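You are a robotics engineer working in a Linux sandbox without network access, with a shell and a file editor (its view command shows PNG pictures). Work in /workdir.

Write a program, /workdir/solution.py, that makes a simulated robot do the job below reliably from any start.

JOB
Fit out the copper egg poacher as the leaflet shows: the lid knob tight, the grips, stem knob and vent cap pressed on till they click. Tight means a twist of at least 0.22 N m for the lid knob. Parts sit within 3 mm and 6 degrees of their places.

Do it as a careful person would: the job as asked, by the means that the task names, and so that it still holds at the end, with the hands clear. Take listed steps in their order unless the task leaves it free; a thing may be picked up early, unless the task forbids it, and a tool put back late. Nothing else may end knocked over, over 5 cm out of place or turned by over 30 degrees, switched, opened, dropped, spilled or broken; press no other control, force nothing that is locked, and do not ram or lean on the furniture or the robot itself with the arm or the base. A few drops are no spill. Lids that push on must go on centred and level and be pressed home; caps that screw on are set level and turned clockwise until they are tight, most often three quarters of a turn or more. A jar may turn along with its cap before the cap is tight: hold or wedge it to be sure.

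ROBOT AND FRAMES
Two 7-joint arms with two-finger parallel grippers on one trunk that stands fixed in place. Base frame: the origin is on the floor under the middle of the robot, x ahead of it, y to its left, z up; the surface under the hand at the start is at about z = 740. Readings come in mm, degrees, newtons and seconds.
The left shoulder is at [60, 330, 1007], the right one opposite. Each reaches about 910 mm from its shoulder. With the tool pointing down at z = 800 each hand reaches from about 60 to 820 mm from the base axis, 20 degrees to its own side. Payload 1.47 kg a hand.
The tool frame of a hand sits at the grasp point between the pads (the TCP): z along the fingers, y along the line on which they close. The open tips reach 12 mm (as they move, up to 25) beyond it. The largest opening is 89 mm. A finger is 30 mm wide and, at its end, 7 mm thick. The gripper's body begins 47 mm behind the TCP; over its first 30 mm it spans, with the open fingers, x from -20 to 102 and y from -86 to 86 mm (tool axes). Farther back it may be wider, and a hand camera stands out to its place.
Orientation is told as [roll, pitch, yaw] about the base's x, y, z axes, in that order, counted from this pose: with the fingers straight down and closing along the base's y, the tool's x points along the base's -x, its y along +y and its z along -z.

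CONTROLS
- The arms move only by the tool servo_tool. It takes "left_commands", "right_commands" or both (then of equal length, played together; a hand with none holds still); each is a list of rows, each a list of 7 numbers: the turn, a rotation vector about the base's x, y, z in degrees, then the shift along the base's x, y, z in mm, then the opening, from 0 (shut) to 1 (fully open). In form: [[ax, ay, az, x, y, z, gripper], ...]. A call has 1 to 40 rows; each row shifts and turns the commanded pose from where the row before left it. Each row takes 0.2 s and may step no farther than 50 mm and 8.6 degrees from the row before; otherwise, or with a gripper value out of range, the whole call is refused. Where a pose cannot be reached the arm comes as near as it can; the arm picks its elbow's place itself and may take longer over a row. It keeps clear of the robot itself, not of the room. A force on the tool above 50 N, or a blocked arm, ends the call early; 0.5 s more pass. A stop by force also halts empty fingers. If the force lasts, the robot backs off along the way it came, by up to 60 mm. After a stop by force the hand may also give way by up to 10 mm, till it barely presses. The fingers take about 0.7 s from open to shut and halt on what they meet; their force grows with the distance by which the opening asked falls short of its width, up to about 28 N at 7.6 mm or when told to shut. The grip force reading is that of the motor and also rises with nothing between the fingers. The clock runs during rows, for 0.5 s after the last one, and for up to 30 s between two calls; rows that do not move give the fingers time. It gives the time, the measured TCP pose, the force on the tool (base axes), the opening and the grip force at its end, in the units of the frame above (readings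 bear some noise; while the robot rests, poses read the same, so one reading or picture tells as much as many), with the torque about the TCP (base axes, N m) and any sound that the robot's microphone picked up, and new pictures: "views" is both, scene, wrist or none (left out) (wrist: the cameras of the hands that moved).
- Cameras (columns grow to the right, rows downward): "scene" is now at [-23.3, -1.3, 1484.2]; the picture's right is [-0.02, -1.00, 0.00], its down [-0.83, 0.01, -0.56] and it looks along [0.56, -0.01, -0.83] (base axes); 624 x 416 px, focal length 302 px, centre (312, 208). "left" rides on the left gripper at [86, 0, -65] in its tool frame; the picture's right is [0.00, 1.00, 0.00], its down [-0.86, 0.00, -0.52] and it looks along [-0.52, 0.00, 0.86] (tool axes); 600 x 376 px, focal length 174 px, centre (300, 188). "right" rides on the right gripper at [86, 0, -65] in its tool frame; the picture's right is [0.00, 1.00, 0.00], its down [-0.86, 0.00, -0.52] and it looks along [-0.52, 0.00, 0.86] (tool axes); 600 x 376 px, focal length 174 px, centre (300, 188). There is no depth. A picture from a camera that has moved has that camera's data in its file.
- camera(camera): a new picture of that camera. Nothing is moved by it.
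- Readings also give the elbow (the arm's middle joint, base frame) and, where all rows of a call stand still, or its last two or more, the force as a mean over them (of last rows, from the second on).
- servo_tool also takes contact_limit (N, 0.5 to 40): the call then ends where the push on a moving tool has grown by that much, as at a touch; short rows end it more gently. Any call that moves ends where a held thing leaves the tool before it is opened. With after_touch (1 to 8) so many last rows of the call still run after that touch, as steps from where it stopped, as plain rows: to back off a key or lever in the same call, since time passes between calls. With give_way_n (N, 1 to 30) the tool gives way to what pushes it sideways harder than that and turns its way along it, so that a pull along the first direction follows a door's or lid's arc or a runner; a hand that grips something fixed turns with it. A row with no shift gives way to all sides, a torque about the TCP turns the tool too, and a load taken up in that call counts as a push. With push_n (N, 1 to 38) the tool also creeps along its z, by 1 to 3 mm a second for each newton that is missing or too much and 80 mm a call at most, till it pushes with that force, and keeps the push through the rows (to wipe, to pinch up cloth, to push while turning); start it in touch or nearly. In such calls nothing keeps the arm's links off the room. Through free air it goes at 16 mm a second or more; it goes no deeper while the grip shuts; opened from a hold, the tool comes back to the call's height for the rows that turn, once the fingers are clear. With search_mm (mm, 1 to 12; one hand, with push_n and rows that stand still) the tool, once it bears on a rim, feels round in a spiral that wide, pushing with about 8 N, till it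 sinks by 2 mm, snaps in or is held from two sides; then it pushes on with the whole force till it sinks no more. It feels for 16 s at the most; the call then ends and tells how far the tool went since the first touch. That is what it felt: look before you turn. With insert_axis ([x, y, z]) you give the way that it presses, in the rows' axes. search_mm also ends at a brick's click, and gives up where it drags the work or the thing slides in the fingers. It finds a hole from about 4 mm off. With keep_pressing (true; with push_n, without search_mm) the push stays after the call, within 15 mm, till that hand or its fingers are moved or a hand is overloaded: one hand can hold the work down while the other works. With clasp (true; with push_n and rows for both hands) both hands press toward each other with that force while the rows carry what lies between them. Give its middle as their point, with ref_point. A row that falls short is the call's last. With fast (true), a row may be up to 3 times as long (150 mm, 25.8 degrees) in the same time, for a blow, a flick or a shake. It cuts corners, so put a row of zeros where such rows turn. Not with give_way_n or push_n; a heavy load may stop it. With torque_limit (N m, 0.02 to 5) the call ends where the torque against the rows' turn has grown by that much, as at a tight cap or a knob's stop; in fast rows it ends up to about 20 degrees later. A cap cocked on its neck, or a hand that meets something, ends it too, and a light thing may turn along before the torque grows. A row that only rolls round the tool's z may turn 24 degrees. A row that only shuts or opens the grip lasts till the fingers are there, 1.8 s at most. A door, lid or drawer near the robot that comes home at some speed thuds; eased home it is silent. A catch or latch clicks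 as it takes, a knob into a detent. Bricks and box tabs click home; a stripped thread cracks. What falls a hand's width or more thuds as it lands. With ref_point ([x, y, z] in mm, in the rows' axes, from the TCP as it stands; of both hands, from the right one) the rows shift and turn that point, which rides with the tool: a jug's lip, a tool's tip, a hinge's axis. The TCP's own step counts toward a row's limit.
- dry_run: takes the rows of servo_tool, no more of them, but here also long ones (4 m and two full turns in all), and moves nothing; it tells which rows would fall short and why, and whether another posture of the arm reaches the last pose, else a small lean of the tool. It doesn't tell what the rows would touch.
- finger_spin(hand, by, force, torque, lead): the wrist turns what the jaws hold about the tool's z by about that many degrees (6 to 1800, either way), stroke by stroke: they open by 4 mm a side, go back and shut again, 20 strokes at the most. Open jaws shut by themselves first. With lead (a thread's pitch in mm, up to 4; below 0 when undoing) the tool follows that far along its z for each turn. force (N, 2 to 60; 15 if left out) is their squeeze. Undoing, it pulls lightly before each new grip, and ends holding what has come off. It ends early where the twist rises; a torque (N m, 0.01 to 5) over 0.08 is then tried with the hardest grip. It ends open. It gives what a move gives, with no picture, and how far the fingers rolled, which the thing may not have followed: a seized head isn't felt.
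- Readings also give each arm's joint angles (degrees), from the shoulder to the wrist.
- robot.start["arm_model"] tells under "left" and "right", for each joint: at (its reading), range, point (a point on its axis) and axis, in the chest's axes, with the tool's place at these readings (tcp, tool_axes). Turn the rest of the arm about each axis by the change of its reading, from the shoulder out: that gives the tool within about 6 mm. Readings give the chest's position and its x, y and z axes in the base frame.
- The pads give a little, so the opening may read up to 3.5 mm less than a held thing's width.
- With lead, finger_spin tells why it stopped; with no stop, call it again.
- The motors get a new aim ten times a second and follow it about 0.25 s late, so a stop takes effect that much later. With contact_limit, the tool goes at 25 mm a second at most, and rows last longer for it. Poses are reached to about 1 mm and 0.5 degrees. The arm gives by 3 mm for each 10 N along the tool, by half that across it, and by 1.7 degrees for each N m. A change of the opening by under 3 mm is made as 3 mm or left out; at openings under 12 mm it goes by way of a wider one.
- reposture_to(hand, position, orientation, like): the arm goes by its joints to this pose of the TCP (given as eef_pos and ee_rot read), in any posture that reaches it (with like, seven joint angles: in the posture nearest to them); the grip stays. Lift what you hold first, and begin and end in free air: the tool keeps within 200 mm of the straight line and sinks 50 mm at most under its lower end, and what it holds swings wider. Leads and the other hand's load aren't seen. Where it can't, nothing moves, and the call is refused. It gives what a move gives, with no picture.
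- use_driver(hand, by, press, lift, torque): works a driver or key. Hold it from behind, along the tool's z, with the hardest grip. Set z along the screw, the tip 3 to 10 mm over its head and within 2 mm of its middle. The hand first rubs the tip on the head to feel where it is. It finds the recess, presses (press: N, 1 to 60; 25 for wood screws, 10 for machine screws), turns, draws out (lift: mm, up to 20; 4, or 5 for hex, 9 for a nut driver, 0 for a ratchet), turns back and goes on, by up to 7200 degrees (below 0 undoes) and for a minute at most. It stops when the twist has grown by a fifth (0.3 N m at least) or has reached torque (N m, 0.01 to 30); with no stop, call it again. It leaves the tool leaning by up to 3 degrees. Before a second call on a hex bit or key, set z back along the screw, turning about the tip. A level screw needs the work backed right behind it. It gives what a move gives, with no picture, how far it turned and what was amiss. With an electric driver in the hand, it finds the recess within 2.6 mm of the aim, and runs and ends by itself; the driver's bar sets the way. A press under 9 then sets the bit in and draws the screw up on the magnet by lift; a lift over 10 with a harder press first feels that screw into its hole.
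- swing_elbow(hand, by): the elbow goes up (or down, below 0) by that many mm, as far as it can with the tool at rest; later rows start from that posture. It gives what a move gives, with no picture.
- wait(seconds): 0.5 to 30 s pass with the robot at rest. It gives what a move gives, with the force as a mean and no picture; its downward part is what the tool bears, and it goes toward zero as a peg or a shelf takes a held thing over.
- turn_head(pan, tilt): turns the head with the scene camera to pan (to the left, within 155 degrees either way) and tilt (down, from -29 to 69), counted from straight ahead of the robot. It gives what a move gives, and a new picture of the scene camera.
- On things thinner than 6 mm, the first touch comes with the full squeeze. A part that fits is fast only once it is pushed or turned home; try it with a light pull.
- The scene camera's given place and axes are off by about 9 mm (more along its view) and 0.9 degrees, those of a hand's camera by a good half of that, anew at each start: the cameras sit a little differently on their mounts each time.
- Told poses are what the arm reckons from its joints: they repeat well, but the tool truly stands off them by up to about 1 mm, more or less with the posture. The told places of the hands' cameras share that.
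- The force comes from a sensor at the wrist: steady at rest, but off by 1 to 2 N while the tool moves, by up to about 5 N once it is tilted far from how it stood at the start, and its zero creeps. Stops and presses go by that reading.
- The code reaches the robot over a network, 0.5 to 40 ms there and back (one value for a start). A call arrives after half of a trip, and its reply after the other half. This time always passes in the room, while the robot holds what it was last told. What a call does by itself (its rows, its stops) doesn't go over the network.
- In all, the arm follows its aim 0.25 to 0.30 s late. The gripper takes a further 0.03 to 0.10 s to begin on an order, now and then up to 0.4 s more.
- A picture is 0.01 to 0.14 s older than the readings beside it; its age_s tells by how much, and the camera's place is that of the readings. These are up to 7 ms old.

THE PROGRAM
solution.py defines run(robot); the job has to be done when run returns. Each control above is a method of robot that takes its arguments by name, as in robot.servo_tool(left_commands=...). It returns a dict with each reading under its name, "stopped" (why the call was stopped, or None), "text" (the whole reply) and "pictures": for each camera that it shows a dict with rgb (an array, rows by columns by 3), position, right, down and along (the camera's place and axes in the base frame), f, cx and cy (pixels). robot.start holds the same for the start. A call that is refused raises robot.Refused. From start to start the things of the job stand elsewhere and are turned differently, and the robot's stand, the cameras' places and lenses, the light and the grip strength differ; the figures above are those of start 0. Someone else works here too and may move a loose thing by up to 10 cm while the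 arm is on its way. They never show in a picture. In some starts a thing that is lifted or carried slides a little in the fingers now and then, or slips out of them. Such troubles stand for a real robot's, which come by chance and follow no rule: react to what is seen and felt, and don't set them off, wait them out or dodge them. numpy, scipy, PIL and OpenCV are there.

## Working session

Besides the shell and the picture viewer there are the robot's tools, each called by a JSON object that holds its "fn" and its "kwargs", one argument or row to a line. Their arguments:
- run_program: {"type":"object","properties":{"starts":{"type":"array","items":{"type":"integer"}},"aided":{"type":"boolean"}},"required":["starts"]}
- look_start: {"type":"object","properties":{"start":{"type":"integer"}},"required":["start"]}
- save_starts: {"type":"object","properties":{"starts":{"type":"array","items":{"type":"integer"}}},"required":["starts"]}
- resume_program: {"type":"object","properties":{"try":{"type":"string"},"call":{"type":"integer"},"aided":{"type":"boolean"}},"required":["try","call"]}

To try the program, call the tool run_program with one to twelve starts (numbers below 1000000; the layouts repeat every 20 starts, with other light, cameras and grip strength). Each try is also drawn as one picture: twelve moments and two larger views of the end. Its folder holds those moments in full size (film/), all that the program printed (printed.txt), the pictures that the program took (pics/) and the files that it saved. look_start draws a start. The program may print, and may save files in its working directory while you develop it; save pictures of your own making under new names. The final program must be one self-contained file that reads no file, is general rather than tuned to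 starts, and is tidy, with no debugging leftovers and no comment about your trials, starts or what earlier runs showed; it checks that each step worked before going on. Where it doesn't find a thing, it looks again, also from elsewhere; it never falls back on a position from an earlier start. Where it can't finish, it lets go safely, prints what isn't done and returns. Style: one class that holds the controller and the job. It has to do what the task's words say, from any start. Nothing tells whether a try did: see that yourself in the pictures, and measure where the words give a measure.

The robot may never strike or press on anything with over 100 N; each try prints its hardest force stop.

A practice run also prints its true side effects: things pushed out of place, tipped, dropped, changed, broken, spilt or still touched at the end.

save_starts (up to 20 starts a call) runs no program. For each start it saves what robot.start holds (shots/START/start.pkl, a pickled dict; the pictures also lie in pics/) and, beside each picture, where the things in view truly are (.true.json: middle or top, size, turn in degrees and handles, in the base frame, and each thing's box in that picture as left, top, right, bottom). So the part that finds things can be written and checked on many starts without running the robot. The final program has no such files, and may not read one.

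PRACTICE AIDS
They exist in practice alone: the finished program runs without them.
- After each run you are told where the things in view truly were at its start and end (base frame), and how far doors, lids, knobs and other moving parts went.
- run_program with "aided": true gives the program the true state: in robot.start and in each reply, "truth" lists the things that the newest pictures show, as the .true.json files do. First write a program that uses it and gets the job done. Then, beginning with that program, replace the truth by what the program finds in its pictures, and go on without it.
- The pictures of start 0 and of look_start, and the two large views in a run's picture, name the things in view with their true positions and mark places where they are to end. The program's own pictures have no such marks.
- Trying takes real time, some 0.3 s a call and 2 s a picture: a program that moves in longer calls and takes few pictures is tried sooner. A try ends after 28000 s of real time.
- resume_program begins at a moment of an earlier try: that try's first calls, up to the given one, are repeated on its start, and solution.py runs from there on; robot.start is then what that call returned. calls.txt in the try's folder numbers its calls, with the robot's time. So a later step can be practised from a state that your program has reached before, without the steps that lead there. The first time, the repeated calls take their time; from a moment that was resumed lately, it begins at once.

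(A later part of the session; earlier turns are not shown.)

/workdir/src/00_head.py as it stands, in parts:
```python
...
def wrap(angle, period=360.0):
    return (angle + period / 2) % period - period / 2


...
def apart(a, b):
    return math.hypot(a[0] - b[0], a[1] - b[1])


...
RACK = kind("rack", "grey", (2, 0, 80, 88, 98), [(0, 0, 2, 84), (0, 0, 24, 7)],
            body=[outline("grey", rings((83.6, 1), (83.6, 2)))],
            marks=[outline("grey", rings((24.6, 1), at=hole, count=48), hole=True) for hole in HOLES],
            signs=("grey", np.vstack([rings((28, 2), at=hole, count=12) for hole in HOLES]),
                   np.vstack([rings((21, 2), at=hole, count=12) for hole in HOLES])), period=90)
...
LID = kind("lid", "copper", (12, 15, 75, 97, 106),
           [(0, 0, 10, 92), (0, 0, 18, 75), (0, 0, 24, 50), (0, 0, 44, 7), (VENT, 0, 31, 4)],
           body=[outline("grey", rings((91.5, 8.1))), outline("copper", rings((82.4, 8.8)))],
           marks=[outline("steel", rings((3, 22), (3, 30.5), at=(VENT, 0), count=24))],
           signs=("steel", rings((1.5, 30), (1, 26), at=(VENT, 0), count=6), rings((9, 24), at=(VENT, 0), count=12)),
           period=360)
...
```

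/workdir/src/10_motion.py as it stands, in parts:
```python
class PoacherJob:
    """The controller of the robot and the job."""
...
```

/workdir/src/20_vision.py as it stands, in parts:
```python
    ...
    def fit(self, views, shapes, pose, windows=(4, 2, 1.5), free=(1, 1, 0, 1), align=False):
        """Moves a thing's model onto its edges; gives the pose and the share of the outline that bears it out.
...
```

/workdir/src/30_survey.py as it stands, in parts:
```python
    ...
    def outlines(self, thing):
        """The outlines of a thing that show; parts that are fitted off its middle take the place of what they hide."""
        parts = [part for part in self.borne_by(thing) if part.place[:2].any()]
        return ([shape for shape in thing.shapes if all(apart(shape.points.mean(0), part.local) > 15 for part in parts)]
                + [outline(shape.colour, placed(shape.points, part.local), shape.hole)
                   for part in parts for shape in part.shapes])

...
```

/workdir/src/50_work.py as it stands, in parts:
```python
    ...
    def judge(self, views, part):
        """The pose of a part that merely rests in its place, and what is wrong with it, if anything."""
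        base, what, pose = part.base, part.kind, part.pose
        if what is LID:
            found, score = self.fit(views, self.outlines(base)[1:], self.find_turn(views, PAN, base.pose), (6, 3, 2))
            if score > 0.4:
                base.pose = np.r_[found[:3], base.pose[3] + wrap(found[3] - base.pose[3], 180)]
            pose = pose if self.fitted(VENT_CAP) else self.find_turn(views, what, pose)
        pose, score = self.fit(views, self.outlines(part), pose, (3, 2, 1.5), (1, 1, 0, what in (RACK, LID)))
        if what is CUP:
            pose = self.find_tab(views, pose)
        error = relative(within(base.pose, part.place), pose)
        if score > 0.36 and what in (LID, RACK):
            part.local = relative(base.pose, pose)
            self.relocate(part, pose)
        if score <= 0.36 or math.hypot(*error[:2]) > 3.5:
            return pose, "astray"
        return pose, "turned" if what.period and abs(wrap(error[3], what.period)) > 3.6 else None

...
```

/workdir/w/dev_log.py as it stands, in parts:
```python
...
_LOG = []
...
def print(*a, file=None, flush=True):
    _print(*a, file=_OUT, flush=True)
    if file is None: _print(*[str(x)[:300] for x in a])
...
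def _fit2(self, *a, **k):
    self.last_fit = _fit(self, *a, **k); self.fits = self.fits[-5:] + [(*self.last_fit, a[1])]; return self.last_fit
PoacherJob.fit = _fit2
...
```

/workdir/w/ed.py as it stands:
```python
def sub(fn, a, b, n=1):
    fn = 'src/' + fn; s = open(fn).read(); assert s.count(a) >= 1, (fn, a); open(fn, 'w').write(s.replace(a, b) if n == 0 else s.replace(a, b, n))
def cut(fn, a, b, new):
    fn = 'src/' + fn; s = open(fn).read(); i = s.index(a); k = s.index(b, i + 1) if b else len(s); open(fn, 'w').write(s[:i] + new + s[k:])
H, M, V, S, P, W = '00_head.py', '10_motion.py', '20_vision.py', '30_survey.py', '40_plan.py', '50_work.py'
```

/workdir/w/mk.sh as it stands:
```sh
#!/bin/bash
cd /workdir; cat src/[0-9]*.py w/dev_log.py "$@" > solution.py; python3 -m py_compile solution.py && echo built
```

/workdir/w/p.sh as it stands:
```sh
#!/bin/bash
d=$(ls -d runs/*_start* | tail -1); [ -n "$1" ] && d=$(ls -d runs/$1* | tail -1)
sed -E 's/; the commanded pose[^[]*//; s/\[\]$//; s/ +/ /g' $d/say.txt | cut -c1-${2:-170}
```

{"fn": "run_program", "kwargs": {
  "starts": [3,13],
  "aided": true
}}

```text
start 3: the program ran to its end; ended at 1297 s after 621 calls; force stops 0; side effects: none; picture: runs/048_start3/film.png
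truly, at the start (base frame, mm): copper pan middle [475.0, 31.0, 773.0], turned -169.0 degrees; cup rack middle [531.0, 399.0, 752.0], turned 78.0 degrees; egg cup middle [490.0, 555.0, 761.0], turned -37.0 degrees; egg cup middle [309.0, 297.0, 761.0], turned 13.0 degrees; egg cup middle [291.0, 403.0, 761.0], turned 97.0 degrees; egg cup middle [384.0, 212.0, 761.0], turned 23.0 degrees; copper lid middle [495.0, -298.0, 762.0], turned 50.0 degrees; brass knob collar middle [316.0, -270.0, 744.0], turned 96.0 degrees; side grip middle [295.0, 84.0, 747.0], turned -28.0 degrees; side grip middle [285.0, -12.0, 747.0], turned -173.0 degrees; stem knob middle [376.0, 324.0, 747.0], turned 152.0 degrees; lid knob middle [298.0, -349.0, 753.0], turned -95.0 degrees; vent cap middle [588.0, -141.0, 747.0], turned 58.0 degrees
truly, at the end (base frame, mm): copper pan middle [479.0, 33.0, 773.0], turned -172.0 degrees; copper lid middle [481.0, 34.0, 822.0], turned -173.0 degrees; brass knob collar middle [481.0, 33.0, 828.0], turned 133.0 degrees; side grip middle [590.0, 49.0, 802.0], turned 9.0 degrees; side grip middle [368.0, 18.0, 802.0], turned -173.0 degrees; lid knob middle [481.0, 34.0, 846.0], turned -1.0 degrees
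the egg cup is astray
the rack is turned
the egg cup is turned
setback: the lid knob slipped out of the right hand
the lid is turned
the poacher is fitted out
cpu 117

start 13: the program ran to its end; ended at 2117 s after 1039 calls; force stops 0; side effects: none; picture: runs/048_start13/film.png
truly, at the start (base frame, mm): copper pan middle [565.0, -20.0, 773.0], turned -90.0 degrees; cup rack middle [723.0, 330.0, 752.0], turned 164.0 degrees; egg cup middle [398.0, 159.0, 761.0], turned -12.0 degrees; egg cup middle [519.0, 339.0, 761.0], turned -1.0 degrees; egg cup middle [423.0, 420.0, 761.0], turned 15.0 degrees; egg cup middle [560.0, 178.0, 761.0], turned 46.0 degrees; copper lid middle [576.0, -376.0, 762.0], turned -89.0 degrees; brass knob collar middle [467.0, -199.0, 744.0], turned -91.0 degrees; side grip middle [369.0, -38.0, 747.0], turned -174.0 degrees; side grip middle [403.0, 32.0, 747.0], turned 68.0 degrees; stem knob middle [459.0, 229.0, 747.0], turned -137.0 degrees; lid knob middle [436.0, -33.0, 753.0], turned -78.0 degrees; vent cap middle [545.0, -183.0, 747.0], turned -148.0 degrees
truly, at the end (base frame, mm): copper pan middle [570.0, -22.0, 773.0], turned -88.0 degrees; cup rack middle [571.0, -21.0, 794.0], turned 91.0 degrees; egg cup middle [538.0, -56.0, 782.0], turned -133.0 degrees; egg cup middle [606.0, -55.0, 782.0], turned -43.0 degrees; egg cup middle [537.0, 12.0, 782.0], turned 137.0 degrees; egg cup middle [604.0, 13.0, 782.0], turned 48.0 degrees; copper lid middle [572.0, -22.0, 822.0], turned -88.0 degrees; brass knob collar middle [572.0, -21.0, 828.0], turned -60.0 degrees; side grip middle [567.0, 90.0, 802.0], turned -87.0 degrees; side grip middle [573.0, -134.0, 802.0], turned 90.0 degrees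; stem knob middle [571.0, -21.0, 805.0], turned -152.0 degrees; lid knob middle [572.0, -22.0, 846.0], turned -94.0 degrees; vent cap middle [574.0, -64.0, 831.0], turned -146.0 degrees
the egg cup is astray
the egg cup is astray
the egg cup is astray
the egg cup is astray
the egg cup is astray
the egg cup is astray
the rack is turned
the egg cup is turned
setback: the lid slipped out of the right hand
the lid is turned
the poacher is fitted out
cpu 235
```

```bash
cd /workdir; w/p.sh 048_start3 150 | grep -vE "poacher \[| in \[|pressed|survey|took|==" ; echo; w/p.sh 048_start13 150 | grep -vE "poacher \[| in \[|pressed|survey|took|==|sits" | head -50
```

```text
 152 #27 ! stopped in row 3 (left hand): it sank and bears again, or is held from two sides[] [584.2, 53.2, 820.0]
 154 #27 SEARCH [-0.4 1.2 -6.3] [-0.1 -0.2 1.1] stopped in row 3 (left hand): it sank and bears again, or is held from two sides['stopped in row 3 (le
 225 #34 SEARCH [ 1.9 1.3 -3.9] [-3.2 0.3 8.1] None 
 235 #36 OFF astray rack [-1.2 0.3 0. -0.4] 0.28 true [ 2.1 0.7 0. -11. ]
 244 #38 OFF astray rack [-0.7 -0.7 0. 0.6] 0.26 true [ 2.1 0.7 0. -11. ]
 270 #41 ! stopped in row 3 (left hand): it sank and bears again, or is held from two sides[] [476.9, 32.8, 825.4]
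 273 #41 SEARCH [-1.4 0. -7.1] [-0.5 0.4 0.6] stopped in row 3 (left hand): it sank and bears again, or is held from two sides['stopped in row 3 (left
 284 #43 OFF astray rack [-0.2 0.1 0. -0.5] 0.29 true [ 0. 0. 0. -11.]
 292 #45 OFF astray rack [-0.1 0.2 0. -0.7] 0.27 true [ 0. 0. 0. -11.]
 320 #48 ! stopped in row 3 (left hand): it sank and bears again, or is held from two sides[] [530.1, -9.7, 816.4]
 325 #48 SEARCH [ -0.9 -2.2 -21.7] [-0.2 -0.3 0.8] stopped in row 3 (left hand): it sank and bears again, or is held from two sides['stopped in row 3 
 335 #50 OFF astray egg cup [-0.3 -4. 0. 3. ] 0.78 true [ 1.5 1.7 0.4 13. ]
 347 #54 OFF astray egg cup [-0.6 -4. 0. 3. ] 0.69 true [ 1.5 1.7 0.4 13. ]
the egg cup is astray
 357 #58 leads egg cup [505.68 0.33 794. 0.3 ] [517.68 0.33 746. 0.24] [433.68 108.33 782. 0.19] [397.68 84.33 770. 0.18]
 374 #64 identify egg cup [506. 0. 794.] [513. 0. 763. -34. -1. -0.] tilt 1 sc 0.89 true err [-1.1 -0.5 1.9] tilt 0
 408 #64 set down [ 425. -130. 740. -33.59] yaw -34 pitch 1
 422 #68 leads egg cup [ 424. -126. 770. 0.41] [433.68 108.33 782. 0.24] [445.68 60.33 794. 0.23] [448. 150. 758. 0.23]
 439 #74 identify egg cup [ 424. -126. 770.] [ 425. -130. 741. -32. 0. -0.] tilt 0 sc 0.96 true err [ 0.3 -0.3 1.4] tilt 0
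 454 #76 OFF astray rack [ 0.6 -0.2 0. -0.7] 0.30 true [ 1.1 0.9 0. -9. ]
 481 #79 ! stopped in row 3 (left hand): it sank and bears again, or is held from two sides[] [520.4, 84.1, 816.2]
 484 #79 SEARCH [ 2.5 -1.6 -19.1] [-0.5 -0.2 1.3] stopped in row 3 (left hand): it sank and bears again, or is held from two sides['stopped in row 3 (
 496 #81 sits egg cup [-0.5 -3.3 0. 1.5] 0.80 true [-0.5 0.3 0.4 8. ]
 503 #83 sits rack [ 0.1 -0.9 0. -3.5] 0.48 true [-1.8 1.3 0. -7. ]
 541 #88 sits egg cup [ 1.3 -0.7 0. 1.5] 0.69 true [-0.3 -0.1 0.4 2. ]
 549 #90 OFF turned rack [ 1.5 -0.1 0. -5.4] 0.70 true [ 2. -0.3 0. -6. ]
 562 #94 OFF turned rack [ 1.7 0.4 0. -5.5] 0.67 true [ 2. -0.3 0. -6. ]
the rack is turned
 581 #94 TRUED UP rack
 592 #98 sits rack [ 1.7 0.4 0. -0.1] 0.67 true [ 1. -0.1 0. -1. ]
 631 #103 sits egg cup [ 1.7 -0.1 0. 0. ] 0.66 true [ 0.7 -0.1 0.4 1. ]
 642 #105 sits rack [ 1.3 -0.3 0. -0.2] 0.67 true [ 1. -0.1 0. -1. ]
 683 #110 sits egg cup [-1.2 -0.3 0. 0. ] 0.76 true [ 0.9 -0.8 0.4 1. ]
 692 #112 sits rack [ 1.7 -0.4 0. -0.4] 0.60 true [ 1. -0.1 0. -1. ]
 692 #112 sits egg cup [-0.6 0.1 0. 1.5] 0.64 true [1.1 0.5 0.4 3. ]
 692 #112 OFF turned egg cup [ 0.2 0.1 0. 10.5] 0.69 true [-0.5 1.1 0.4 8. ]
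 706 #116 OFF turned egg cup [0. 0.4 0. 7.5] 0.71 true [-0.5 1.1 0.4 8. ]
the egg cup is turned
 735 #116 set down [560. 185. 740. 60.22] yaw 60 pitch 0
 749 #120 leads egg cup [556. 186. 770. 0.4] [496. 54. 758. 0.23] [517.96 84.73 794. 0.19] [568. -6. 746. 0.19]
 766 #126 identify egg cup [556. 186. 770.] [560. 185. 741. 421. -0. 0.] tilt 1 sc 0.90 true err [-0.7 -0.5 1.2] tilt 0
 779 #128 sits rack [ 1.3 -0.4 0. -0.6] 0.74 true [ 1. -0.1 0. -1. ]
 818 #133 sits egg cup [-0.2 -0.2 0. 1.5] 0.71 true [ 0.3 -0. 0.4 1. ]
 831 #135 sits rack [ 1.8 -1.2 0. -0.9] 0.62 true [ 1. -0.1 0. -1. ]
 831 #135 sits egg cup [-1.4 1.3 0. 1.5] 0.65 true [1.1 0.5 0.4 3. ]
 831 #135 sits egg cup [ 0.5 -0.1 0. -1.5] 0.59 true [ 0.7 -0.1 0.4 1. ]
 831 #135 sits egg cup [-0.1 -0. 0. 0. ] 0.80 true [-0.1 -0.7 0.4 1. ]
 831 #135 sits egg cup [ 0. -0. 0. 1.5] 0.68 true [ 0.3 -0. 0.4 1. ]
 870 #140 OFF turned lid [ -0.8 0.9 0. -14.2] 0.96 true [ 1. -0.1 0. -14. ]
 882 #142 OFF turned lid [ -0.8 0.9 0. -13.8] 0.91 true [ 1. -0.1 0. -14. ]
 921 #147 sits collar [-0.1 0.1 0. 0. ] 0.77 true [ 0. 0. 0.2 -0. ]
 930 #149 OFF turned lid [ -0.7 0.9 0. -13.9] 0.89 true [ 1. -0.1 0. -14. ]
 947 #151 ! stopped in row 6 (right hand): the held thing left the tool[] [383.2, -231.3, 794.7]
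setback: the lid knob slipped out of the right hand
 977 #157 leads lid knob [ 295. -307.5 746. 0.35] [ 227.5 -195. 746. 0.19] [404.99 -9.63 746. 0.18] [ 227.5 -232.5 746. 0.18]
 995 #163 identify lid knob [ 295. -308. 746.] [ 310. -296. 751. 132. 26. -64.] tilt 69 sc 0.70 true err [-0.6 0.3 0. ] tilt 70
 1023 #163 set down [ 322.7 -293.63 741.74 122.45 3.95 -7.75] yaw 27 pitch 60
 1036 #167 leads lid knob [ 325. -300. 746. 0.35] [397.49 -9.63 746. 0.2 ] [487.49 -54.63 746. 0.16] [535. -30. 746. 0.15]
 1053 #173 identify lid knob [ 325. -300. 746.] [ 323. -293. 739. -113. 1. 0.] tilt 1 sc 0.92 true err [-0.1 -0.1 -0.6] tilt 0
 1068 #175 OFF turned lid [ -0.6 0.9 0. -14.3] 0.96 true [ 1. -0.1 0. -14. ]
 1195 #178 tighten True (0.02, 15) [480.5 33.3 865.7] y-3.7 F[-5.7 -3.4 14.2] T0.33 w33.3
 1195 #178 screwed [480.5 33.3 865.7] y-3.7 F[-5.7 -3.4 14.2] T0.33 w33.3
 1203 #180 OFF turned lid [ -1.5 0.1 0. -14.5] 0.95 true [ 2.1 0.7 0. -15. ]
 1215 #184 OFF turned lid [ -1.5 0. 0. -14.4] 0.93 true [ 2.1 0.7 0. -15. ]
the lid is turned
 1235 #184 TRUED UP lid
 1246 #188 sits lid [-2.3 0.2 0. -0.3] 0.96 true [ 2. -0.3 0. -1. ]
 1251 #190 sits lid [-1.6 0.1 0. -0.4] 0.96 true [ 2. -0.3 0. -1. ]
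 1294 #195 sits lid [-1.7 -0.4 0. -0.7] 0.98 true [ 2.1 0.7 0. -1. ]
the poacher is fitted out
cpu 117

 145 #24 set down [380. 50. 740. 67.53] yaw -22 pitch 0
 184 #29 ! stopped in row 3 (left hand): it sank and bears again, or is held from two sides[] [563.0, -129.7, 820.1]
 189 #29 SEARCH [ 1.3 3.9 -6.6] [-0.7 0.4 1.6] stopped in row 3 (left hand): it sank and bears again, or is held from two sides['stopped in row 3 (lef
 255 #38 OFF astray rack [-0. -0.7 0. 0. ] 0.20 true [ -1. -1. 0. -13.]
 264 #40 OFF astray rack [ 1.5 0.4 0. -0.4] 0.21 true [ -1. -1. 0. -13.]
 302 #45 OFF astray rack [-0.6 0.2 0. 1. ] 0.19 true [ -1. -0. 0. -13.]
 310 #47 OFF astray rack [-0. 0.3 0. 0. ] 0.20 true [ -1. -0. 0. -13.]
 336 #50 ! stopped in row 3 (left hand): it sank and bears again, or is held from two sides[] [607.7, -72.3, 816.5]
 343 #50 SEARCH [ -4.4 -5.4 -24.1] [-0.6 -1. 1.3] stopped in row 3 (left hand): it sank and bears again, or is held from two sides['stopped in row 3 (
 353 #52 OFF astray egg cup [ 0.8 -3.1 0. -10.5] 0.36 true [ 1.3 0.5 0.4 17. ]
 365 #56 OFF astray egg cup [ 0.1 -1.8 0. -15. ] 0.30 true [ 1.3 0.5 0.4 17. ]
the egg cup is astray
 382 #60 leads egg cup [580.91 -52.4 782. 0.3 ] [604.91 -64.4 818. 0.21] [604. -66. 746. 0.2] [532.91 31.6 782. 0.17]
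 399 #66 identify egg cup [581. -52. 782.] [590. -57. 762. 320. 0. 0.] tilt 1 sc 0.81 true err [ 0.3 -0.3 1.3] tilt 0
 436 #66 set down [ 665. -160. 740. -40.19] yaw -220 pitch 1
 447 #70 leads egg cup [ 664.91 -160.4 770. 0.4 ] [592. 42. 758. 0.15] [604.91 7.6 782. 0.14] [580. -42. 746. 0.13]
 463 #76 identify egg cup [ 665. -160. 770.] [ 665. -160. 741. -41. -0. -0.] tilt 0 sc 0.95 true err [0. 0.2 1.4] tilt 0
 481 #78 OFF astray rack [-0.5 -0.7 0. -1.4] 0.20 true [ 2. -0. 0. -12.]
 508 #81 ! stopped in row 3 (left hand): it sank and bears again, or is held from two sides[] [611.2, -69.1, 832.0]
 510 #81 SEARCH [-0.4 -2. -7.7] [-0.1 -0.4 -0.8] stopped in row 3 (left hand): it sank and bears again, or is held from two sides['stopped in row 3 (l
 512 #81 ! stopped in row 3 (left hand): it sank and bears again, or is held from two sides[] [610.1, -72.8, 816.9]
 518 #81 SEARCH [ -1.5 -3.2 -14.7] [ 0.4 -1.2 0.7] stopped in row 3 (left hand): it sank and bears again, or is held from two sides['stopped in row 3 
 528 #83 OFF turned egg cup [ 1.4 -2.8 0. -4.5] 0.37 true [-0. -0.1 0.4 21. ]
 540 #87 OFF astray egg cup [-0.6 -1.3 0. -7.5] 0.30 true [-0. -0.1 0.4 21. ]
the egg cup is astray
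 557 #91 leads egg cup [581.78 -53.88 782. 0.3 ] [605.78 -65.88 818. 0.22] [604. -66. 746. 0.21] [496. 42. 770. 0.16]
 574 #97 identify egg cup [582. -54. 782.] [592. -60. 762. -36. -0. 1.] tilt 1 sc 0.78 true err [0.7 0.1 1.4] tilt 0
 601 #97 set down [ 395. -130. 740. -35.96] yaw -36 pitch 0
 616 #101 leads egg cup [ 388. -126. 770. 0.38] [677.78 -29.88 746. 0.15] [ 533.78 -101.88 818. 0.15] [581.78 -89.88 794. 0.15]
 633 #107 identify egg cup [ 388. -126. 770.] [ 396. -130. 741. 326. -0. -0.] tilt 0 sc 0.88 true err [0.1 0.2 1.4] tilt 0
 645 #109 OFF astray rack [-0.1 0. 0. -0.6] 0.26 true [ 1. -0. 0. -12.]
 671 #112 ! stopped in row 3 (right hand): it sank and bears again, or is held from two sides[] [611.5, -72.9, 816.5]
 677 #112 SEARCH [ -1. -4.9 -21.7] [-0.3 -1.5 0.9] stopped in row 3 (right hand): it sank and bears again, or is held from two sides['stopped in row 3
 688 #114 OFF astray egg cup [ 0.9 -2. 0. -9. ] 0.35 true [-1.6 0.4 0.4 17. ]
 702 #118 OFF astray egg cup [ 0.1 -1.5 0. -10.5] 0.35 true [-1.6 0.4 0.4 17. ]
the egg cup is astray
 712 #122 leads egg cup [581.6 -53.82 782. 0.29] [605.6 -65.82 818. 0.23] [604. -66. 746. 0.21] [496. 42. 770. 0.16]
 729 #128 identify egg cup [582. -54. 782.] [593. -61. 763. -40. 0. 1.] tilt 1 sc 0.79 true err [0.2 0.2 1.6] tilt 0
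 757 #128 set down [ 395. -130. 740. -39.89] yaw -40 pitch -1
 772 #132 leads egg cup [ 388. -126. 770. 0.39] [677.6 -41.82 758. 0.15] [628. -42. 746. 0.15] [593.6 -89.82 794. 0.15]
 788 #138 identify egg cup [ 388. -126. 770.] [ 395. -130. 741. 322. 0. -0.] tilt 0 sc 0.89 true err [-0.2 -0.2 1.5] tilt 0
 802 #140 OFF astray rack [-0.5 -0.2 0. -1. ] 0.28 true [ 2. -0. 0. -11.]
 827 #143 ! stopped in row 3 (right hand): it sank and bears again, or is held from two sides[] [613.3, -72.4, 822.3]
 832 #143 SEARCH [ 0.2 -4.5 -15.4] [-1.1 -1.8 0.5] stopped in row 3 (right hand): it sank and bears again, or is held from two sides['stopped in row 3
 833 #143 ! stopped in row 3 (right hand): it sank and bears again, or is held from two sides[] [611.8, -72.0, 816.2]
 837 #143 SEARCH [-1.5 0.4 -6.1] [-0.7 -1.6 0.8] stopped in row 3 (right hand): it sank and bears again, or is held from two sides['stopped in row 3 (
 848 #145 OFF turned egg cup [ 1.5 -0.5 0. -9. ] 0.38 true [ 0.3 1.1 0.4 11. ]
 862 #149 OFF astray egg cup [ 0.5 0. 0. -13.5] 0.33 true [ 0.3 1.1 0.4 11. ]
the egg cup is astray
 872 #153 leads egg cup [582.55 -54.69 782. 0.3 ] [606.55 -66.69 818. 0.22] [604. -66. 746. 0.22] [498.55 41.31 770. 0.17]
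```

View /workdir/runs/048_start3/film.png

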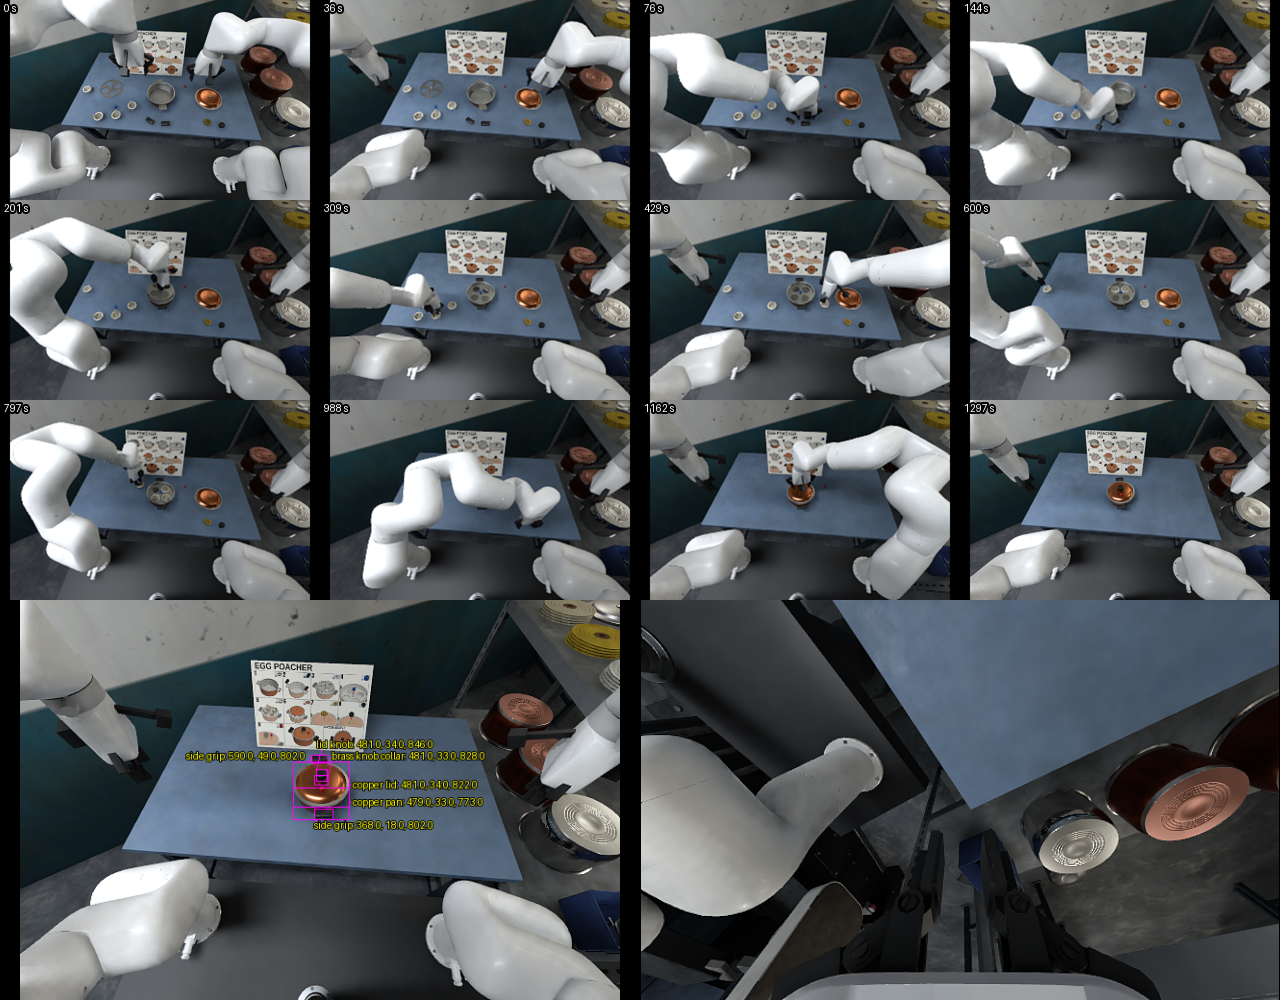

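```bash
cd /workdir; cat > w/e.py <<'EOF'
exec(open('w/ed.py').read())
sub(W,'''        pose, score = self.fit(views, self.outlines(part), pose, (3, 2, 1.5), (1, 1, 0, what in (RACK, LID)))
''','''        turns = range(-42, 43, 6) if what is RACK else [0]
        pose, score = max((self.fit(views, self.outlines(part), pose + [0, 0, 0, turn], (3, 2, 1.5),
                                    (1, 1, 0, what in (RACK, LID))) for turn in turns), key=lambda fit: fit[1])
''')
EOF
python3 w/e.py; cat >> w/dev_log.py <<'EOF'
_fin = PoacherJob.finish
def _fin2(j):
    T = [t for p in _LOG[-2:] for t in p['truth'] or []]
    g = lambda n: next((t for t in T[::-1] if t['name'] == n), None)
    if g('copper lid') and g('vent cap') and g('copper pan'):
        l, c, p = g('copper lid'), g('vent cap'), g('copper pan')
        print('END lid-pan %s yaw %.0f cap z %.0f r %.0f' % (np.subtract(l['centre'], p['centre']), wrap(l['yaw'] - p['yaw'], 180), c['centre'][2], apart(c['centre'], l['centre'])))
    _fin(j)
PoacherJob.finish = _fin2
EOF
sed -i 's/np.round(e, 1), .%.2f. % j.last_fit\[1\]/np.round(e, 1), "%.2f" % (max(f[1] for f in j.fits[-15:]) if p.kind is RACK else j.last_fit[1])/; s/self.fits\[-5:\]/self.fits[-15:]/' w/dev_log.py; w/mk.sh
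```

```text
built
```

{"fn": "run_program", "kwargs": {
  "starts": [120,121,122,124,125,126,127,128,129,130],
  "aided": true
}}

```text
start 120: the program ran to its end; ended at 903 s after 408 calls; force stops 0; side effects: none; picture: runs/049_start120/film.png
truly, at the start (base frame, mm): copper pan middle [486.0, -44.0, 773.0], turned -90.0 degrees; cup rack middle [617.0, 385.0, 752.0], turned 114.0 degrees; egg cup middle [386.0, 163.0, 761.0], turned 164.0 degrees; egg cup middle [457.0, 321.0, 761.0], turned -9.0 degrees; egg cup middle [347.0, 315.0, 761.0], turned -47.0 degrees; egg cup middle [548.0, 137.0, 761.0], turned -40.0 degrees; copper lid middle [522.0, -398.0, 762.0], turned -100.0 degrees; brass knob collar middle [522.0, -232.0, 744.0], turned -102.0 degrees; side grip middle [297.0, -28.0, 747.0], turned -169.0 degrees; side grip middle [341.0, -160.0, 747.0], turned 143.0 degrees; stem knob middle [366.0, -5.0, 747.0], turned -38.0 degrees; lid knob middle [357.0, -334.0, 753.0], turned -94.0 degrees; vent cap middle [451.0, -214.0, 747.0], turned 8.0 degrees; leaflet middle [720.0, -21.0, 873.0], turned -94.0 degrees
truly, at the end (base frame, mm): copper pan middle [486.0, -42.0, 773.0], turned -88.0 degrees; cup rack middle [486.0, -44.0, 794.0], turned 91.0 degrees; egg cup middle [451.0, -11.0, 782.0], turned 137.0 degrees; egg cup middle [520.0, -78.0, 782.0], turned -44.0 degrees; egg cup middle [452.0, -79.0, 782.0], turned -133.0 degrees; egg cup middle [520.0, -9.0, 782.0], turned 46.0 degrees; copper lid middle [488.0, -42.0, 822.0], turned -89.0 degrees; brass knob collar middle [488.0, -42.0, 828.0], turned -72.0 degrees; side grip middle [482.0, 70.0, 802.0], turned -88.0 degrees; side grip middle [489.0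, -154.0, 802.0], turned 90.0 degrees; stem knob middle [486.0, -44.0, 805.0], turned -38.0 degrees; lid knob middle [488.0, -42.0, 846.0], turned -81.0 degrees; vent cap middle [488.0, -84.0, 831.0], turned 8.0 degrees
setback: the left hand missed the egg cup
END lid-pan [ 2.  0. 49.] yaw -1 cap z 831 r 42
the poacher is fitted out
cpu 87

start 121: the program ran to its end; ended at 1252 s after 570 calls; force stops 0; side effects: none; picture: runs/049_start121/film.png
truly, at the start (base frame, mm): copper pan middle [565.0, -20.0, 773.0], turned -90.0 degrees; cup rack middle [637.0, 255.0, 752.0], turned -73.0 degrees; egg cup middle [397.0, 173.0, 761.0], turned -19.0 degrees; egg cup middle [405.0, 290.0, 761.0], turned 7.0 degrees; egg cup middle [560.0, 487.0, 761.0], turned 110.0 degrees; egg cup middle [489.0, 159.0, 761.0], turned 77.0 degrees; copper lid middle [551.0, -304.0, 762.0], turned -94.0 degrees; brass knob collar middle [378.0, -245.0, 744.0], turned 5.0 degrees; side grip middle [392.0, 42.0, 747.0], turned -43.0 degrees; side grip middle [707.0, 47.0, 747.0], turned -148.0 degrees; stem knob middle [587.0, 386.0, 747.0], turned -85.0 degrees; lid knob middle [402.0, -367.0, 753.0], turned -140.0 degrees; vent cap middle [402.0, -105.0, 747.0], turned 154.0 degrees
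truly, at the end (base frame, mm): copper pan middle [565.0, -11.0, 773.0], turned -94.0 degrees; cup rack middle [566.0, -11.0, 794.0], turned -94.0 degrees; egg cup middle [598.0, -48.0, 782.0], turned -48.0 degrees; egg cup middle [603.0, 20.0, 782.0], turned 41.0 degrees; egg cup middle [531.0, -43.0, 782.0], turned -140.0 degrees; egg cup middle [535.0, 25.0, 782.0], turned 131.0 degrees; copper lid middle [567.0, -10.0, 822.0], turned -94.0 degrees; brass knob collar middle [567.0, -10.0, 828.0], turned 30.0 degrees; side grip middle [557.0, -122.0, 802.0], turned -95.0 degrees; side grip middle [573.0, 101.0, 802.0], turned -92.0 degrees; stem knob middle [566.0, -11.0, 805.0], turned -119.0 degrees; lid knob middle [567.0, -10.0, 846.0], turned -131.0 degrees
setback: the side grip slipped out of the right hand
setback: the side grip doesn't go in
setback: the side grip doesn't go in
setback: the lid slipped out of the right hand
setback: the lid slid in the right hand
setback: the lid slipped out of the right hand
END lid-pan [ 2.  1. 49.] yaw 0 cap z 831 r 42
the poacher is fitted out
cpu 126

start 122: the program ran to its end; ended at 952 s after 440 calls; force stops 0; side effects: none; picture: runs/049_start122/film.png
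truly, at the start (base frame, mm): copper pan middle [464.0, 161.0, 773.0], turned -172.0 degrees; cup rack middle [443.0, 402.0, 752.0], turned -43.0 degrees; egg cup middle [273.0, 352.0, 761.0], turned -7.0 degrees; egg cup middle [243.0, 596.0, 761.0], turned -11.0 degrees; egg cup middle [487.0, 574.0, 761.0], turned 124.0 degrees; egg cup middle [259.0, 434.0, 761.0], turned 177.0 degrees; copper lid middle [484.0, -169.0, 762.0], turned -91.0 degrees; brass knob collar middle [305.0, -155.0, 744.0], turned -53.0 degrees; side grip middle [255.0, 171.0, 747.0], turned 115.0 degrees; side grip middle [318.0, -33.0, 747.0], turned 73.0 degrees; stem knob middle [319.0, 549.0, 747.0], turned 62.0 degrees; lid knob middle [289.0, -266.0, 753.0], turned -157.0 degrees; vent cap middle [217.0, -203.0, 747.0], turned -28.0 degrees; leaflet middle [744.0, 179.0, 873.0], turned -96.0 degrees
truly, at the end (base frame, mm): copper pan middle [464.0, 164.0, 773.0], turned -174.0 degrees; copper lid middle [465.0, 164.0, 822.0], turned -175.0 degrees; brass knob collar middle [466.0, 164.0, 828.0], turned -48.0 degrees; side grip middle [575.0, 176.0, 802.0], turned -173.0 degrees; side grip middle [352.0, 151.0, 802.0], turned -174.0 degrees; lid knob middle [465.0, 164.0, 846.0], turned -138.0 degrees; vent cap middle [423.0, 161.0, 831.0], turned 60.0 degrees; stitched buffing mop middle [380.0, -640.0, 1111.0], turned -150.0 degrees
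setback: it found no way there; nothing moved
END lid-pan [ 1.  0. 49.] yaw -1 cap z 831 r 42
the poacher is fitted out
cpu 96

start 124: the program ran to its end; ended at 893 s after 397 calls; force stops 0; side effects: none; picture: runs/049_start124/film.png
truly, at the start (base frame, mm): copper pan middle [438.0, 90.0, 773.0], turned -83.0 degrees; cup rack middle [504.0, 347.0, 752.0], turned 78.0 degrees; egg cup middle [260.0, 481.0, 761.0], turned -19.0 degrees; egg cup middle [250.0, 394.0, 761.0], turned -7.0 degrees; egg cup middle [305.0, 578.0, 761.0], turned 100.0 degrees; egg cup middle [354.0, 333.0, 761.0], turned 104.0 degrees; copper lid middle [468.0, -185.0, 762.0], turned 157.0 degrees; brass knob collar middle [289.0, -150.0, 744.0], turned -89.0 degrees; side grip middle [252.0, 257.0, 747.0], turned -164.0 degrees; side grip middle [272.0, 154.0, 747.0], turned 165.0 degrees; stem knob middle [321.0, 263.0, 747.0], turned 117.0 degrees; lid knob middle [317.0, -377.0, 753.0], turned 93.0 degrees; vent cap middle [224.0, -232.0, 747.0], turned 39.0 degrees; leaflet middle [727.0, 92.0, 873.0], turned -88.0 degrees
truly, at the end (base frame, mm): copper pan middle [434.0, 92.0, 773.0], turned -82.0 degrees; copper lid middle [436.0, 93.0, 822.0], turned -83.0 degrees; brass knob collar middle [436.0, 93.0, 828.0], turned -53.0 degrees; side grip middle [450.0, -19.0, 802.0], turned 97.0 degrees; side grip middle [419.0, 203.0, 802.0], turned -82.0 degrees; lid knob middle [436.0, 93.0, 846.0], turned 145.0 degrees; vent cap middle [441.0, 51.0, 831.0], turned 46.0 degrees; stitched buffing mop middle [580.0, -690.0, 1111.0], turned 170.0 degrees
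setback: the right hand missed the collar
END lid-pan [ 2.  1. 49.] yaw -1 cap z 831 r 42
the poacher is fitted out
cpu 79

start 125: the program ran to its end; ended at 1218 s after 546 calls; force stops 0; side effects: none; picture: runs/049_start125/film.png
truly, at the start (base frame, mm): copper pan middle [415.0, -70.0, 773.0], turned -90.0 degrees; cup rack middle [498.0, 192.0, 752.0], turned 22.0 degrees; egg cup middle [256.0, -44.0, 761.0], turned -72.0 degrees; egg cup middle [503.0, 381.0, 761.0], turned 89.0 degrees; egg cup middle [290.0, 401.0, 761.0], turned 76.0 degrees; egg cup middle [297.0, 189.0, 761.0], turned -18.0 degrees; copper lid middle [397.0, -391.0, 762.0], turned -4.0 degrees; brass knob collar middle [240.0, -260.0, 744.0], turned 78.0 degrees; side grip middle [574.0, -58.0, 747.0], turned -97.0 degrees; side grip middle [571.0, -195.0, 747.0], turned 43.0 degrees; stem knob middle [333.0, 258.0, 747.0], turned -3.0 degrees; lid knob middle [241.0, -443.0, 753.0], turned 115.0 degrees; vent cap middle [339.0, -267.0, 747.0], turned 177.0 degrees; leaflet middle [737.0, -125.0, 873.0], turned -92.0 degrees
truly, at the end (base frame, mm): copper pan middle [401.0, -166.0, 773.0], turned -89.0 degrees; copper lid middle [403.0, -165.0, 822.0], turned -89.0 degrees; brass knob collar middle [403.0, -166.0, 828.0], turned 107.0 degrees; side grip middle [399.0, -54.0, 802.0], turned -88.0 degrees; side grip middle [403.0, -278.0, 802.0], turned 89.0 degrees; lid knob middle [403.0, -165.0, 846.0], turned 164.0 degrees; vent cap middle [403.0, -207.0, 831.0], turned -108.0 degrees
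setback: the poacher isn't where it was
END lid-pan [ 2.  1. 49.] yaw 0 cap z 831 r 42
the poacher is fitted out
cpu 153

start 126: the program ran to its end; ended at 945 s after 408 calls; force stops 0; side effects: none; picture: runs/049_start126/film.png
truly, at the start (base frame, mm): copper pan middle [487.0, 40.0, 773.0], turned 84.0 degrees; cup rack middle [665.0, 324.0, 752.0], turned -178.0 degrees; egg cup middle [422.0, 279.0, 761.0], turned -145.0 degrees; egg cup middle [403.0, 374.0, 761.0], turned -65.0 degrees; egg cup middle [315.0, 306.0, 761.0], turned -1.0 degrees; egg cup middle [319.0, 173.0, 761.0], turned 120.0 degrees; copper lid middle [505.0, -270.0, 762.0], turned -10.0 degrees; brass knob collar middle [290.0, -225.0, 744.0], turned -129.0 degrees; side grip middle [331.0, 51.0, 747.0], turned 151.0 degrees; side grip middle [285.0, -112.0, 747.0], turned -60.0 degrees; stem knob middle [334.0, 463.0, 747.0], turned -106.0 degrees; lid knob middle [339.0, -319.0, 753.0], turned 54.0 degrees; vent cap middle [284.0, -442.0, 747.0], turned 107.0 degrees; leaflet middle [744.0, -67.0, 873.0], turned -90.0 degrees
truly, at the end (base frame, mm): copper pan middle [486.0, 46.0, 773.0], turned 84.0 degrees; copper lid middle [488.0, 46.0, 822.0], turned -96.0 degrees; brass knob collar middle [488.0, 46.0, 828.0], turned -106.0 degrees; side grip middle [498.0, 157.0, 802.0], turned 85.0 degrees; side grip middle [474.0, -66.0, 802.0], turned -97.0 degrees; lid knob middle [488.0, 46.0, 846.0], turned 92.0 degrees
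the lid is turned
END lid-pan [ 2.  0. 49.] yaw 0 cap z 831 r 42
the poacher is fitted out
cpu 86

start 127: the program ran to its end; ended at 890 s after 383 calls; force stops 0; side effects: none; picture: runs/049_start127/film.png
truly, at the start (base frame, mm): copper pan middle [517.0, -90.0, 773.0], turned -90.0 degrees; cup rack middle [720.0, 253.0, 752.0], turned -94.0 degrees; egg cup middle [398.0, 162.0, 761.0], turned -11.0 degrees; egg cup middle [356.0, 9.0, 761.0], turned 86.0 degrees; egg cup middle [499.0, 444.0, 761.0], turned 128.0 degrees; egg cup middle [678.0, -38.0, 761.0], turned 5.0 degrees; copper lid middle [598.0, -362.0, 762.0], turned 91.0 degrees; brass knob collar middle [399.0, -453.0, 744.0], turned 112.0 degrees; side grip middle [537.0, 179.0, 747.0], turned -49.0 degrees; side grip middle [505.0, 94.0, 747.0], turned -120.0 degrees; stem knob middle [606.0, 102.0, 747.0], turned -43.0 degrees; lid knob middle [330.0, -290.0, 753.0], turned 174.0 degrees; vent cap middle [345.0, -381.0, 747.0], turned -166.0 degrees
truly, at the end (base frame, mm): copper pan middle [518.0, -92.0, 773.0], turned -93.0 degrees; cup rack middle [519.0, -91.0, 794.0], turned -93.0 degrees; egg cup middle [552.0, -126.0, 782.0], turned -49.0 degrees; egg cup middle [555.0, -58.0, 782.0], turned 42.0 degrees; egg cup middle [487.0, -56.0, 782.0], turned 132.0 degrees; egg cup middle [484.0, -123.0, 782.0], turned -137.0 degrees; copper lid middle [521.0, -92.0, 822.0], turned -92.0 degrees; brass knob collar middle [521.0, -92.0, 828.0], turned 165.0 degrees; side grip middle [523.0, 20.0, 802.0], turned -91.0 degrees; side grip middle [513.0, -204.0, 802.0], turned -92.0 degrees; stem knob middle [519.0, -91.0, 805.0], turned -46.0 degrees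; lid knob middle [521.0, -92.0, 846.0], turned -174.0 degrees; vent cap middle [519.0, -134.0, 831.0], turned -138.0 degrees
END lid-pan [ 3.  0. 49.] yaw 1 cap z 831 r 42
the poacher is fitted out
cpu 78

start 128: the program ran to its end; ended at 840 s after 381 calls; force stops 0; side effects: none; picture: runs/049_start128/film.png
truly, at the start (base frame, mm): copper pan middle [410.0, -32.0, 773.0], turned -90.0 degrees; cup rack middle [510.0, 211.0, 752.0], turned -85.0 degrees; egg cup middle [330.0, 258.0, 761.0], turned -53.0 degrees; egg cup middle [441.0, 438.0, 761.0], turned -145.0 degrees; egg cup middle [313.0, 355.0, 761.0], turned -81.0 degrees; egg cup middle [260.0, 148.0, 761.0], turned 39.0 degrees; copper lid middle [525.0, -339.0, 762.0], turned 73.0 degrees; brass knob collar middle [249.0, 20.0, 744.0], turned -74.0 degrees; side grip middle [555.0, 7.0, 747.0], turned 94.0 degrees; side grip middle [240.0, -49.0, 747.0], turned -99.0 degrees; stem knob middle [221.0, 287.0, 747.0], turned -139.0 degrees; lid knob middle [341.0, -355.0, 753.0], turned -125.0 degrees; vent cap middle [277.0, -205.0, 747.0], turned -174.0 degrees; leaflet middle [734.0, 14.0, 873.0], turned -95.0 degrees
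truly, at the end (base frame, mm): copper pan middle [386.0, 21.0, 773.0], turned -91.0 degrees; copper lid middle [388.0, 22.0, 822.0], turned -91.0 degrees; brass knob collar middle [388.0, 22.0, 828.0], turned -45.0 degrees; side grip middle [387.0, 133.0, 802.0], turned 90.0 degrees; side grip middle [384.0, -91.0, 802.0], turned -91.0 degrees; lid knob middle [388.0, 22.0, 846.0], turned -82.0 degrees; vent cap middle [387.0, -20.0, 831.0], turned -145.0 degrees
END lid-pan [ 2.  1. 49.] yaw 0 cap z 831 r 42
the poacher is fitted out
cpu 73

start 129: the program ran to its end; ended at 970 s after 437 calls; force stops 0; side effects: none; picture: runs/049_start129/film.png
truly, at the start (base frame, mm): copper pan middle [720.0, 99.0, 773.0], turned 178.0 degrees; cup rack middle [710.0, 318.0, 752.0], turned -79.0 degrees; egg cup middle [501.0, 421.0, 761.0], turned 89.0 degrees; egg cup middle [524.0, 275.0, 761.0], turned 87.0 degrees; egg cup middle [501.0, 516.0, 761.0], turned -22.0 degrees; egg cup middle [519.0, 155.0, 761.0], turned 56.0 degrees; copper lid middle [715.0, -225.0, 762.0], turned 70.0 degrees; brass knob collar middle [476.0, -153.0, 744.0], turned 2.0 degrees; side grip middle [522.0, 73.0, 747.0], turned 85.0 degrees; side grip middle [509.0, -98.0, 747.0], turned 98.0 degrees; stem knob middle [740.0, 460.0, 747.0], turned -4.0 degrees; lid knob middle [550.0, -424.0, 753.0], turned -51.0 degrees; vent cap middle [565.0, -349.0, 747.0], turned -27.0 degrees
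truly, at the end (base frame, mm): copper pan middle [620.0, 22.0, 773.0], turned -95.0 degrees; cup rack middle [621.0, 21.0, 794.0], turned -95.0 degrees; egg cup middle [659.0, 51.0, 782.0], turned 39.0 degrees; egg cup middle [591.0, 57.0, 782.0], turned 129.0 degrees; egg cup middle [653.0, -17.0, 782.0], turned -50.0 degrees; egg cup middle [585.0, -11.0, 782.0], turned -140.0 degrees; copper lid middle [622.0, 23.0, 822.0], turned -96.0 degrees; brass knob collar middle [622.0, 23.0, 828.0], turned 25.0 degrees; side grip middle [630.0, 133.0, 802.0], turned 87.0 degrees; side grip middle [611.0, -90.0, 802.0], turned 84.0 degrees; stem knob middle [621.0, 21.0, 805.0], turned -40.0 degrees; lid knob middle [622.0, 23.0, 846.0], turned -13.0 degrees; stitched buffing mop middle [630.0, -690.0, 1111.0], turned -150.0 degrees
the lid is turned
END lid-pan [ 2.  1. 49.] yaw -1 cap z 831 r 42
the poacher is fitted out
cpu 81

start 130: the program ran to its end; ended at 931 s after 399 calls; force stops 0; side effects: none; picture: runs/049_start130/film.png
truly, at the start (base frame, mm): copper pan middle [401.0, 31.0, 773.0], turned -92.0 degrees; cup rack middle [509.0, 451.0, 752.0], turned 82.0 degrees; egg cup middle [243.0, 115.0, 761.0], turned 155.0 degrees; egg cup middle [341.0, 368.0, 761.0], turned 140.0 degrees; egg cup middle [557.0, 283.0, 761.0], turned -78.0 degrees; egg cup middle [322.0, 238.0, 761.0], turned -79.0 degrees; copper lid middle [530.0, -343.0, 762.0], turned -44.0 degrees; brass knob collar middle [464.0, -136.0, 744.0], turned 179.0 degrees; side grip middle [243.0, 342.0, 747.0], turned 64.0 degrees; side grip middle [336.0, -414.0, 747.0], turned -16.0 degrees; stem knob middle [552.0, 134.0, 747.0], turned -172.0 degrees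; lid knob middle [236.0, -216.0, 753.0], turned -174.0 degrees; vent cap middle [211.0, -323.0, 747.0], turned -19.0 degrees; leaflet middle [742.0, 26.0, 873.0], turned -92.0 degrees
truly, at the end (base frame, mm): copper pan middle [403.0, 27.0, 773.0], turned -92.0 degrees; copper lid middle [405.0, 26.0, 822.0], turned -92.0 degrees; brass knob collar middle [405.0, 27.0, 828.0], turned -154.0 degrees; side grip middle [406.0, 139.0, 802.0], turned 89.0 degrees; side grip middle [400.0, -85.0, 802.0], turned 88.0 degrees; lid knob middle [405.0, 26.0, 846.0], turned -171.0 degrees; vent cap middle [404.0, -16.0, 831.0], turned 35.0 degrees
setback: the right hand can't get a look at [244. 341. 755.]
setback: there is no clear way for the left hand
END lid-pan [ 2. -1. 49.] yaw 0 cap z 831 r 42
the poacher is fitted out
cpu 98
```

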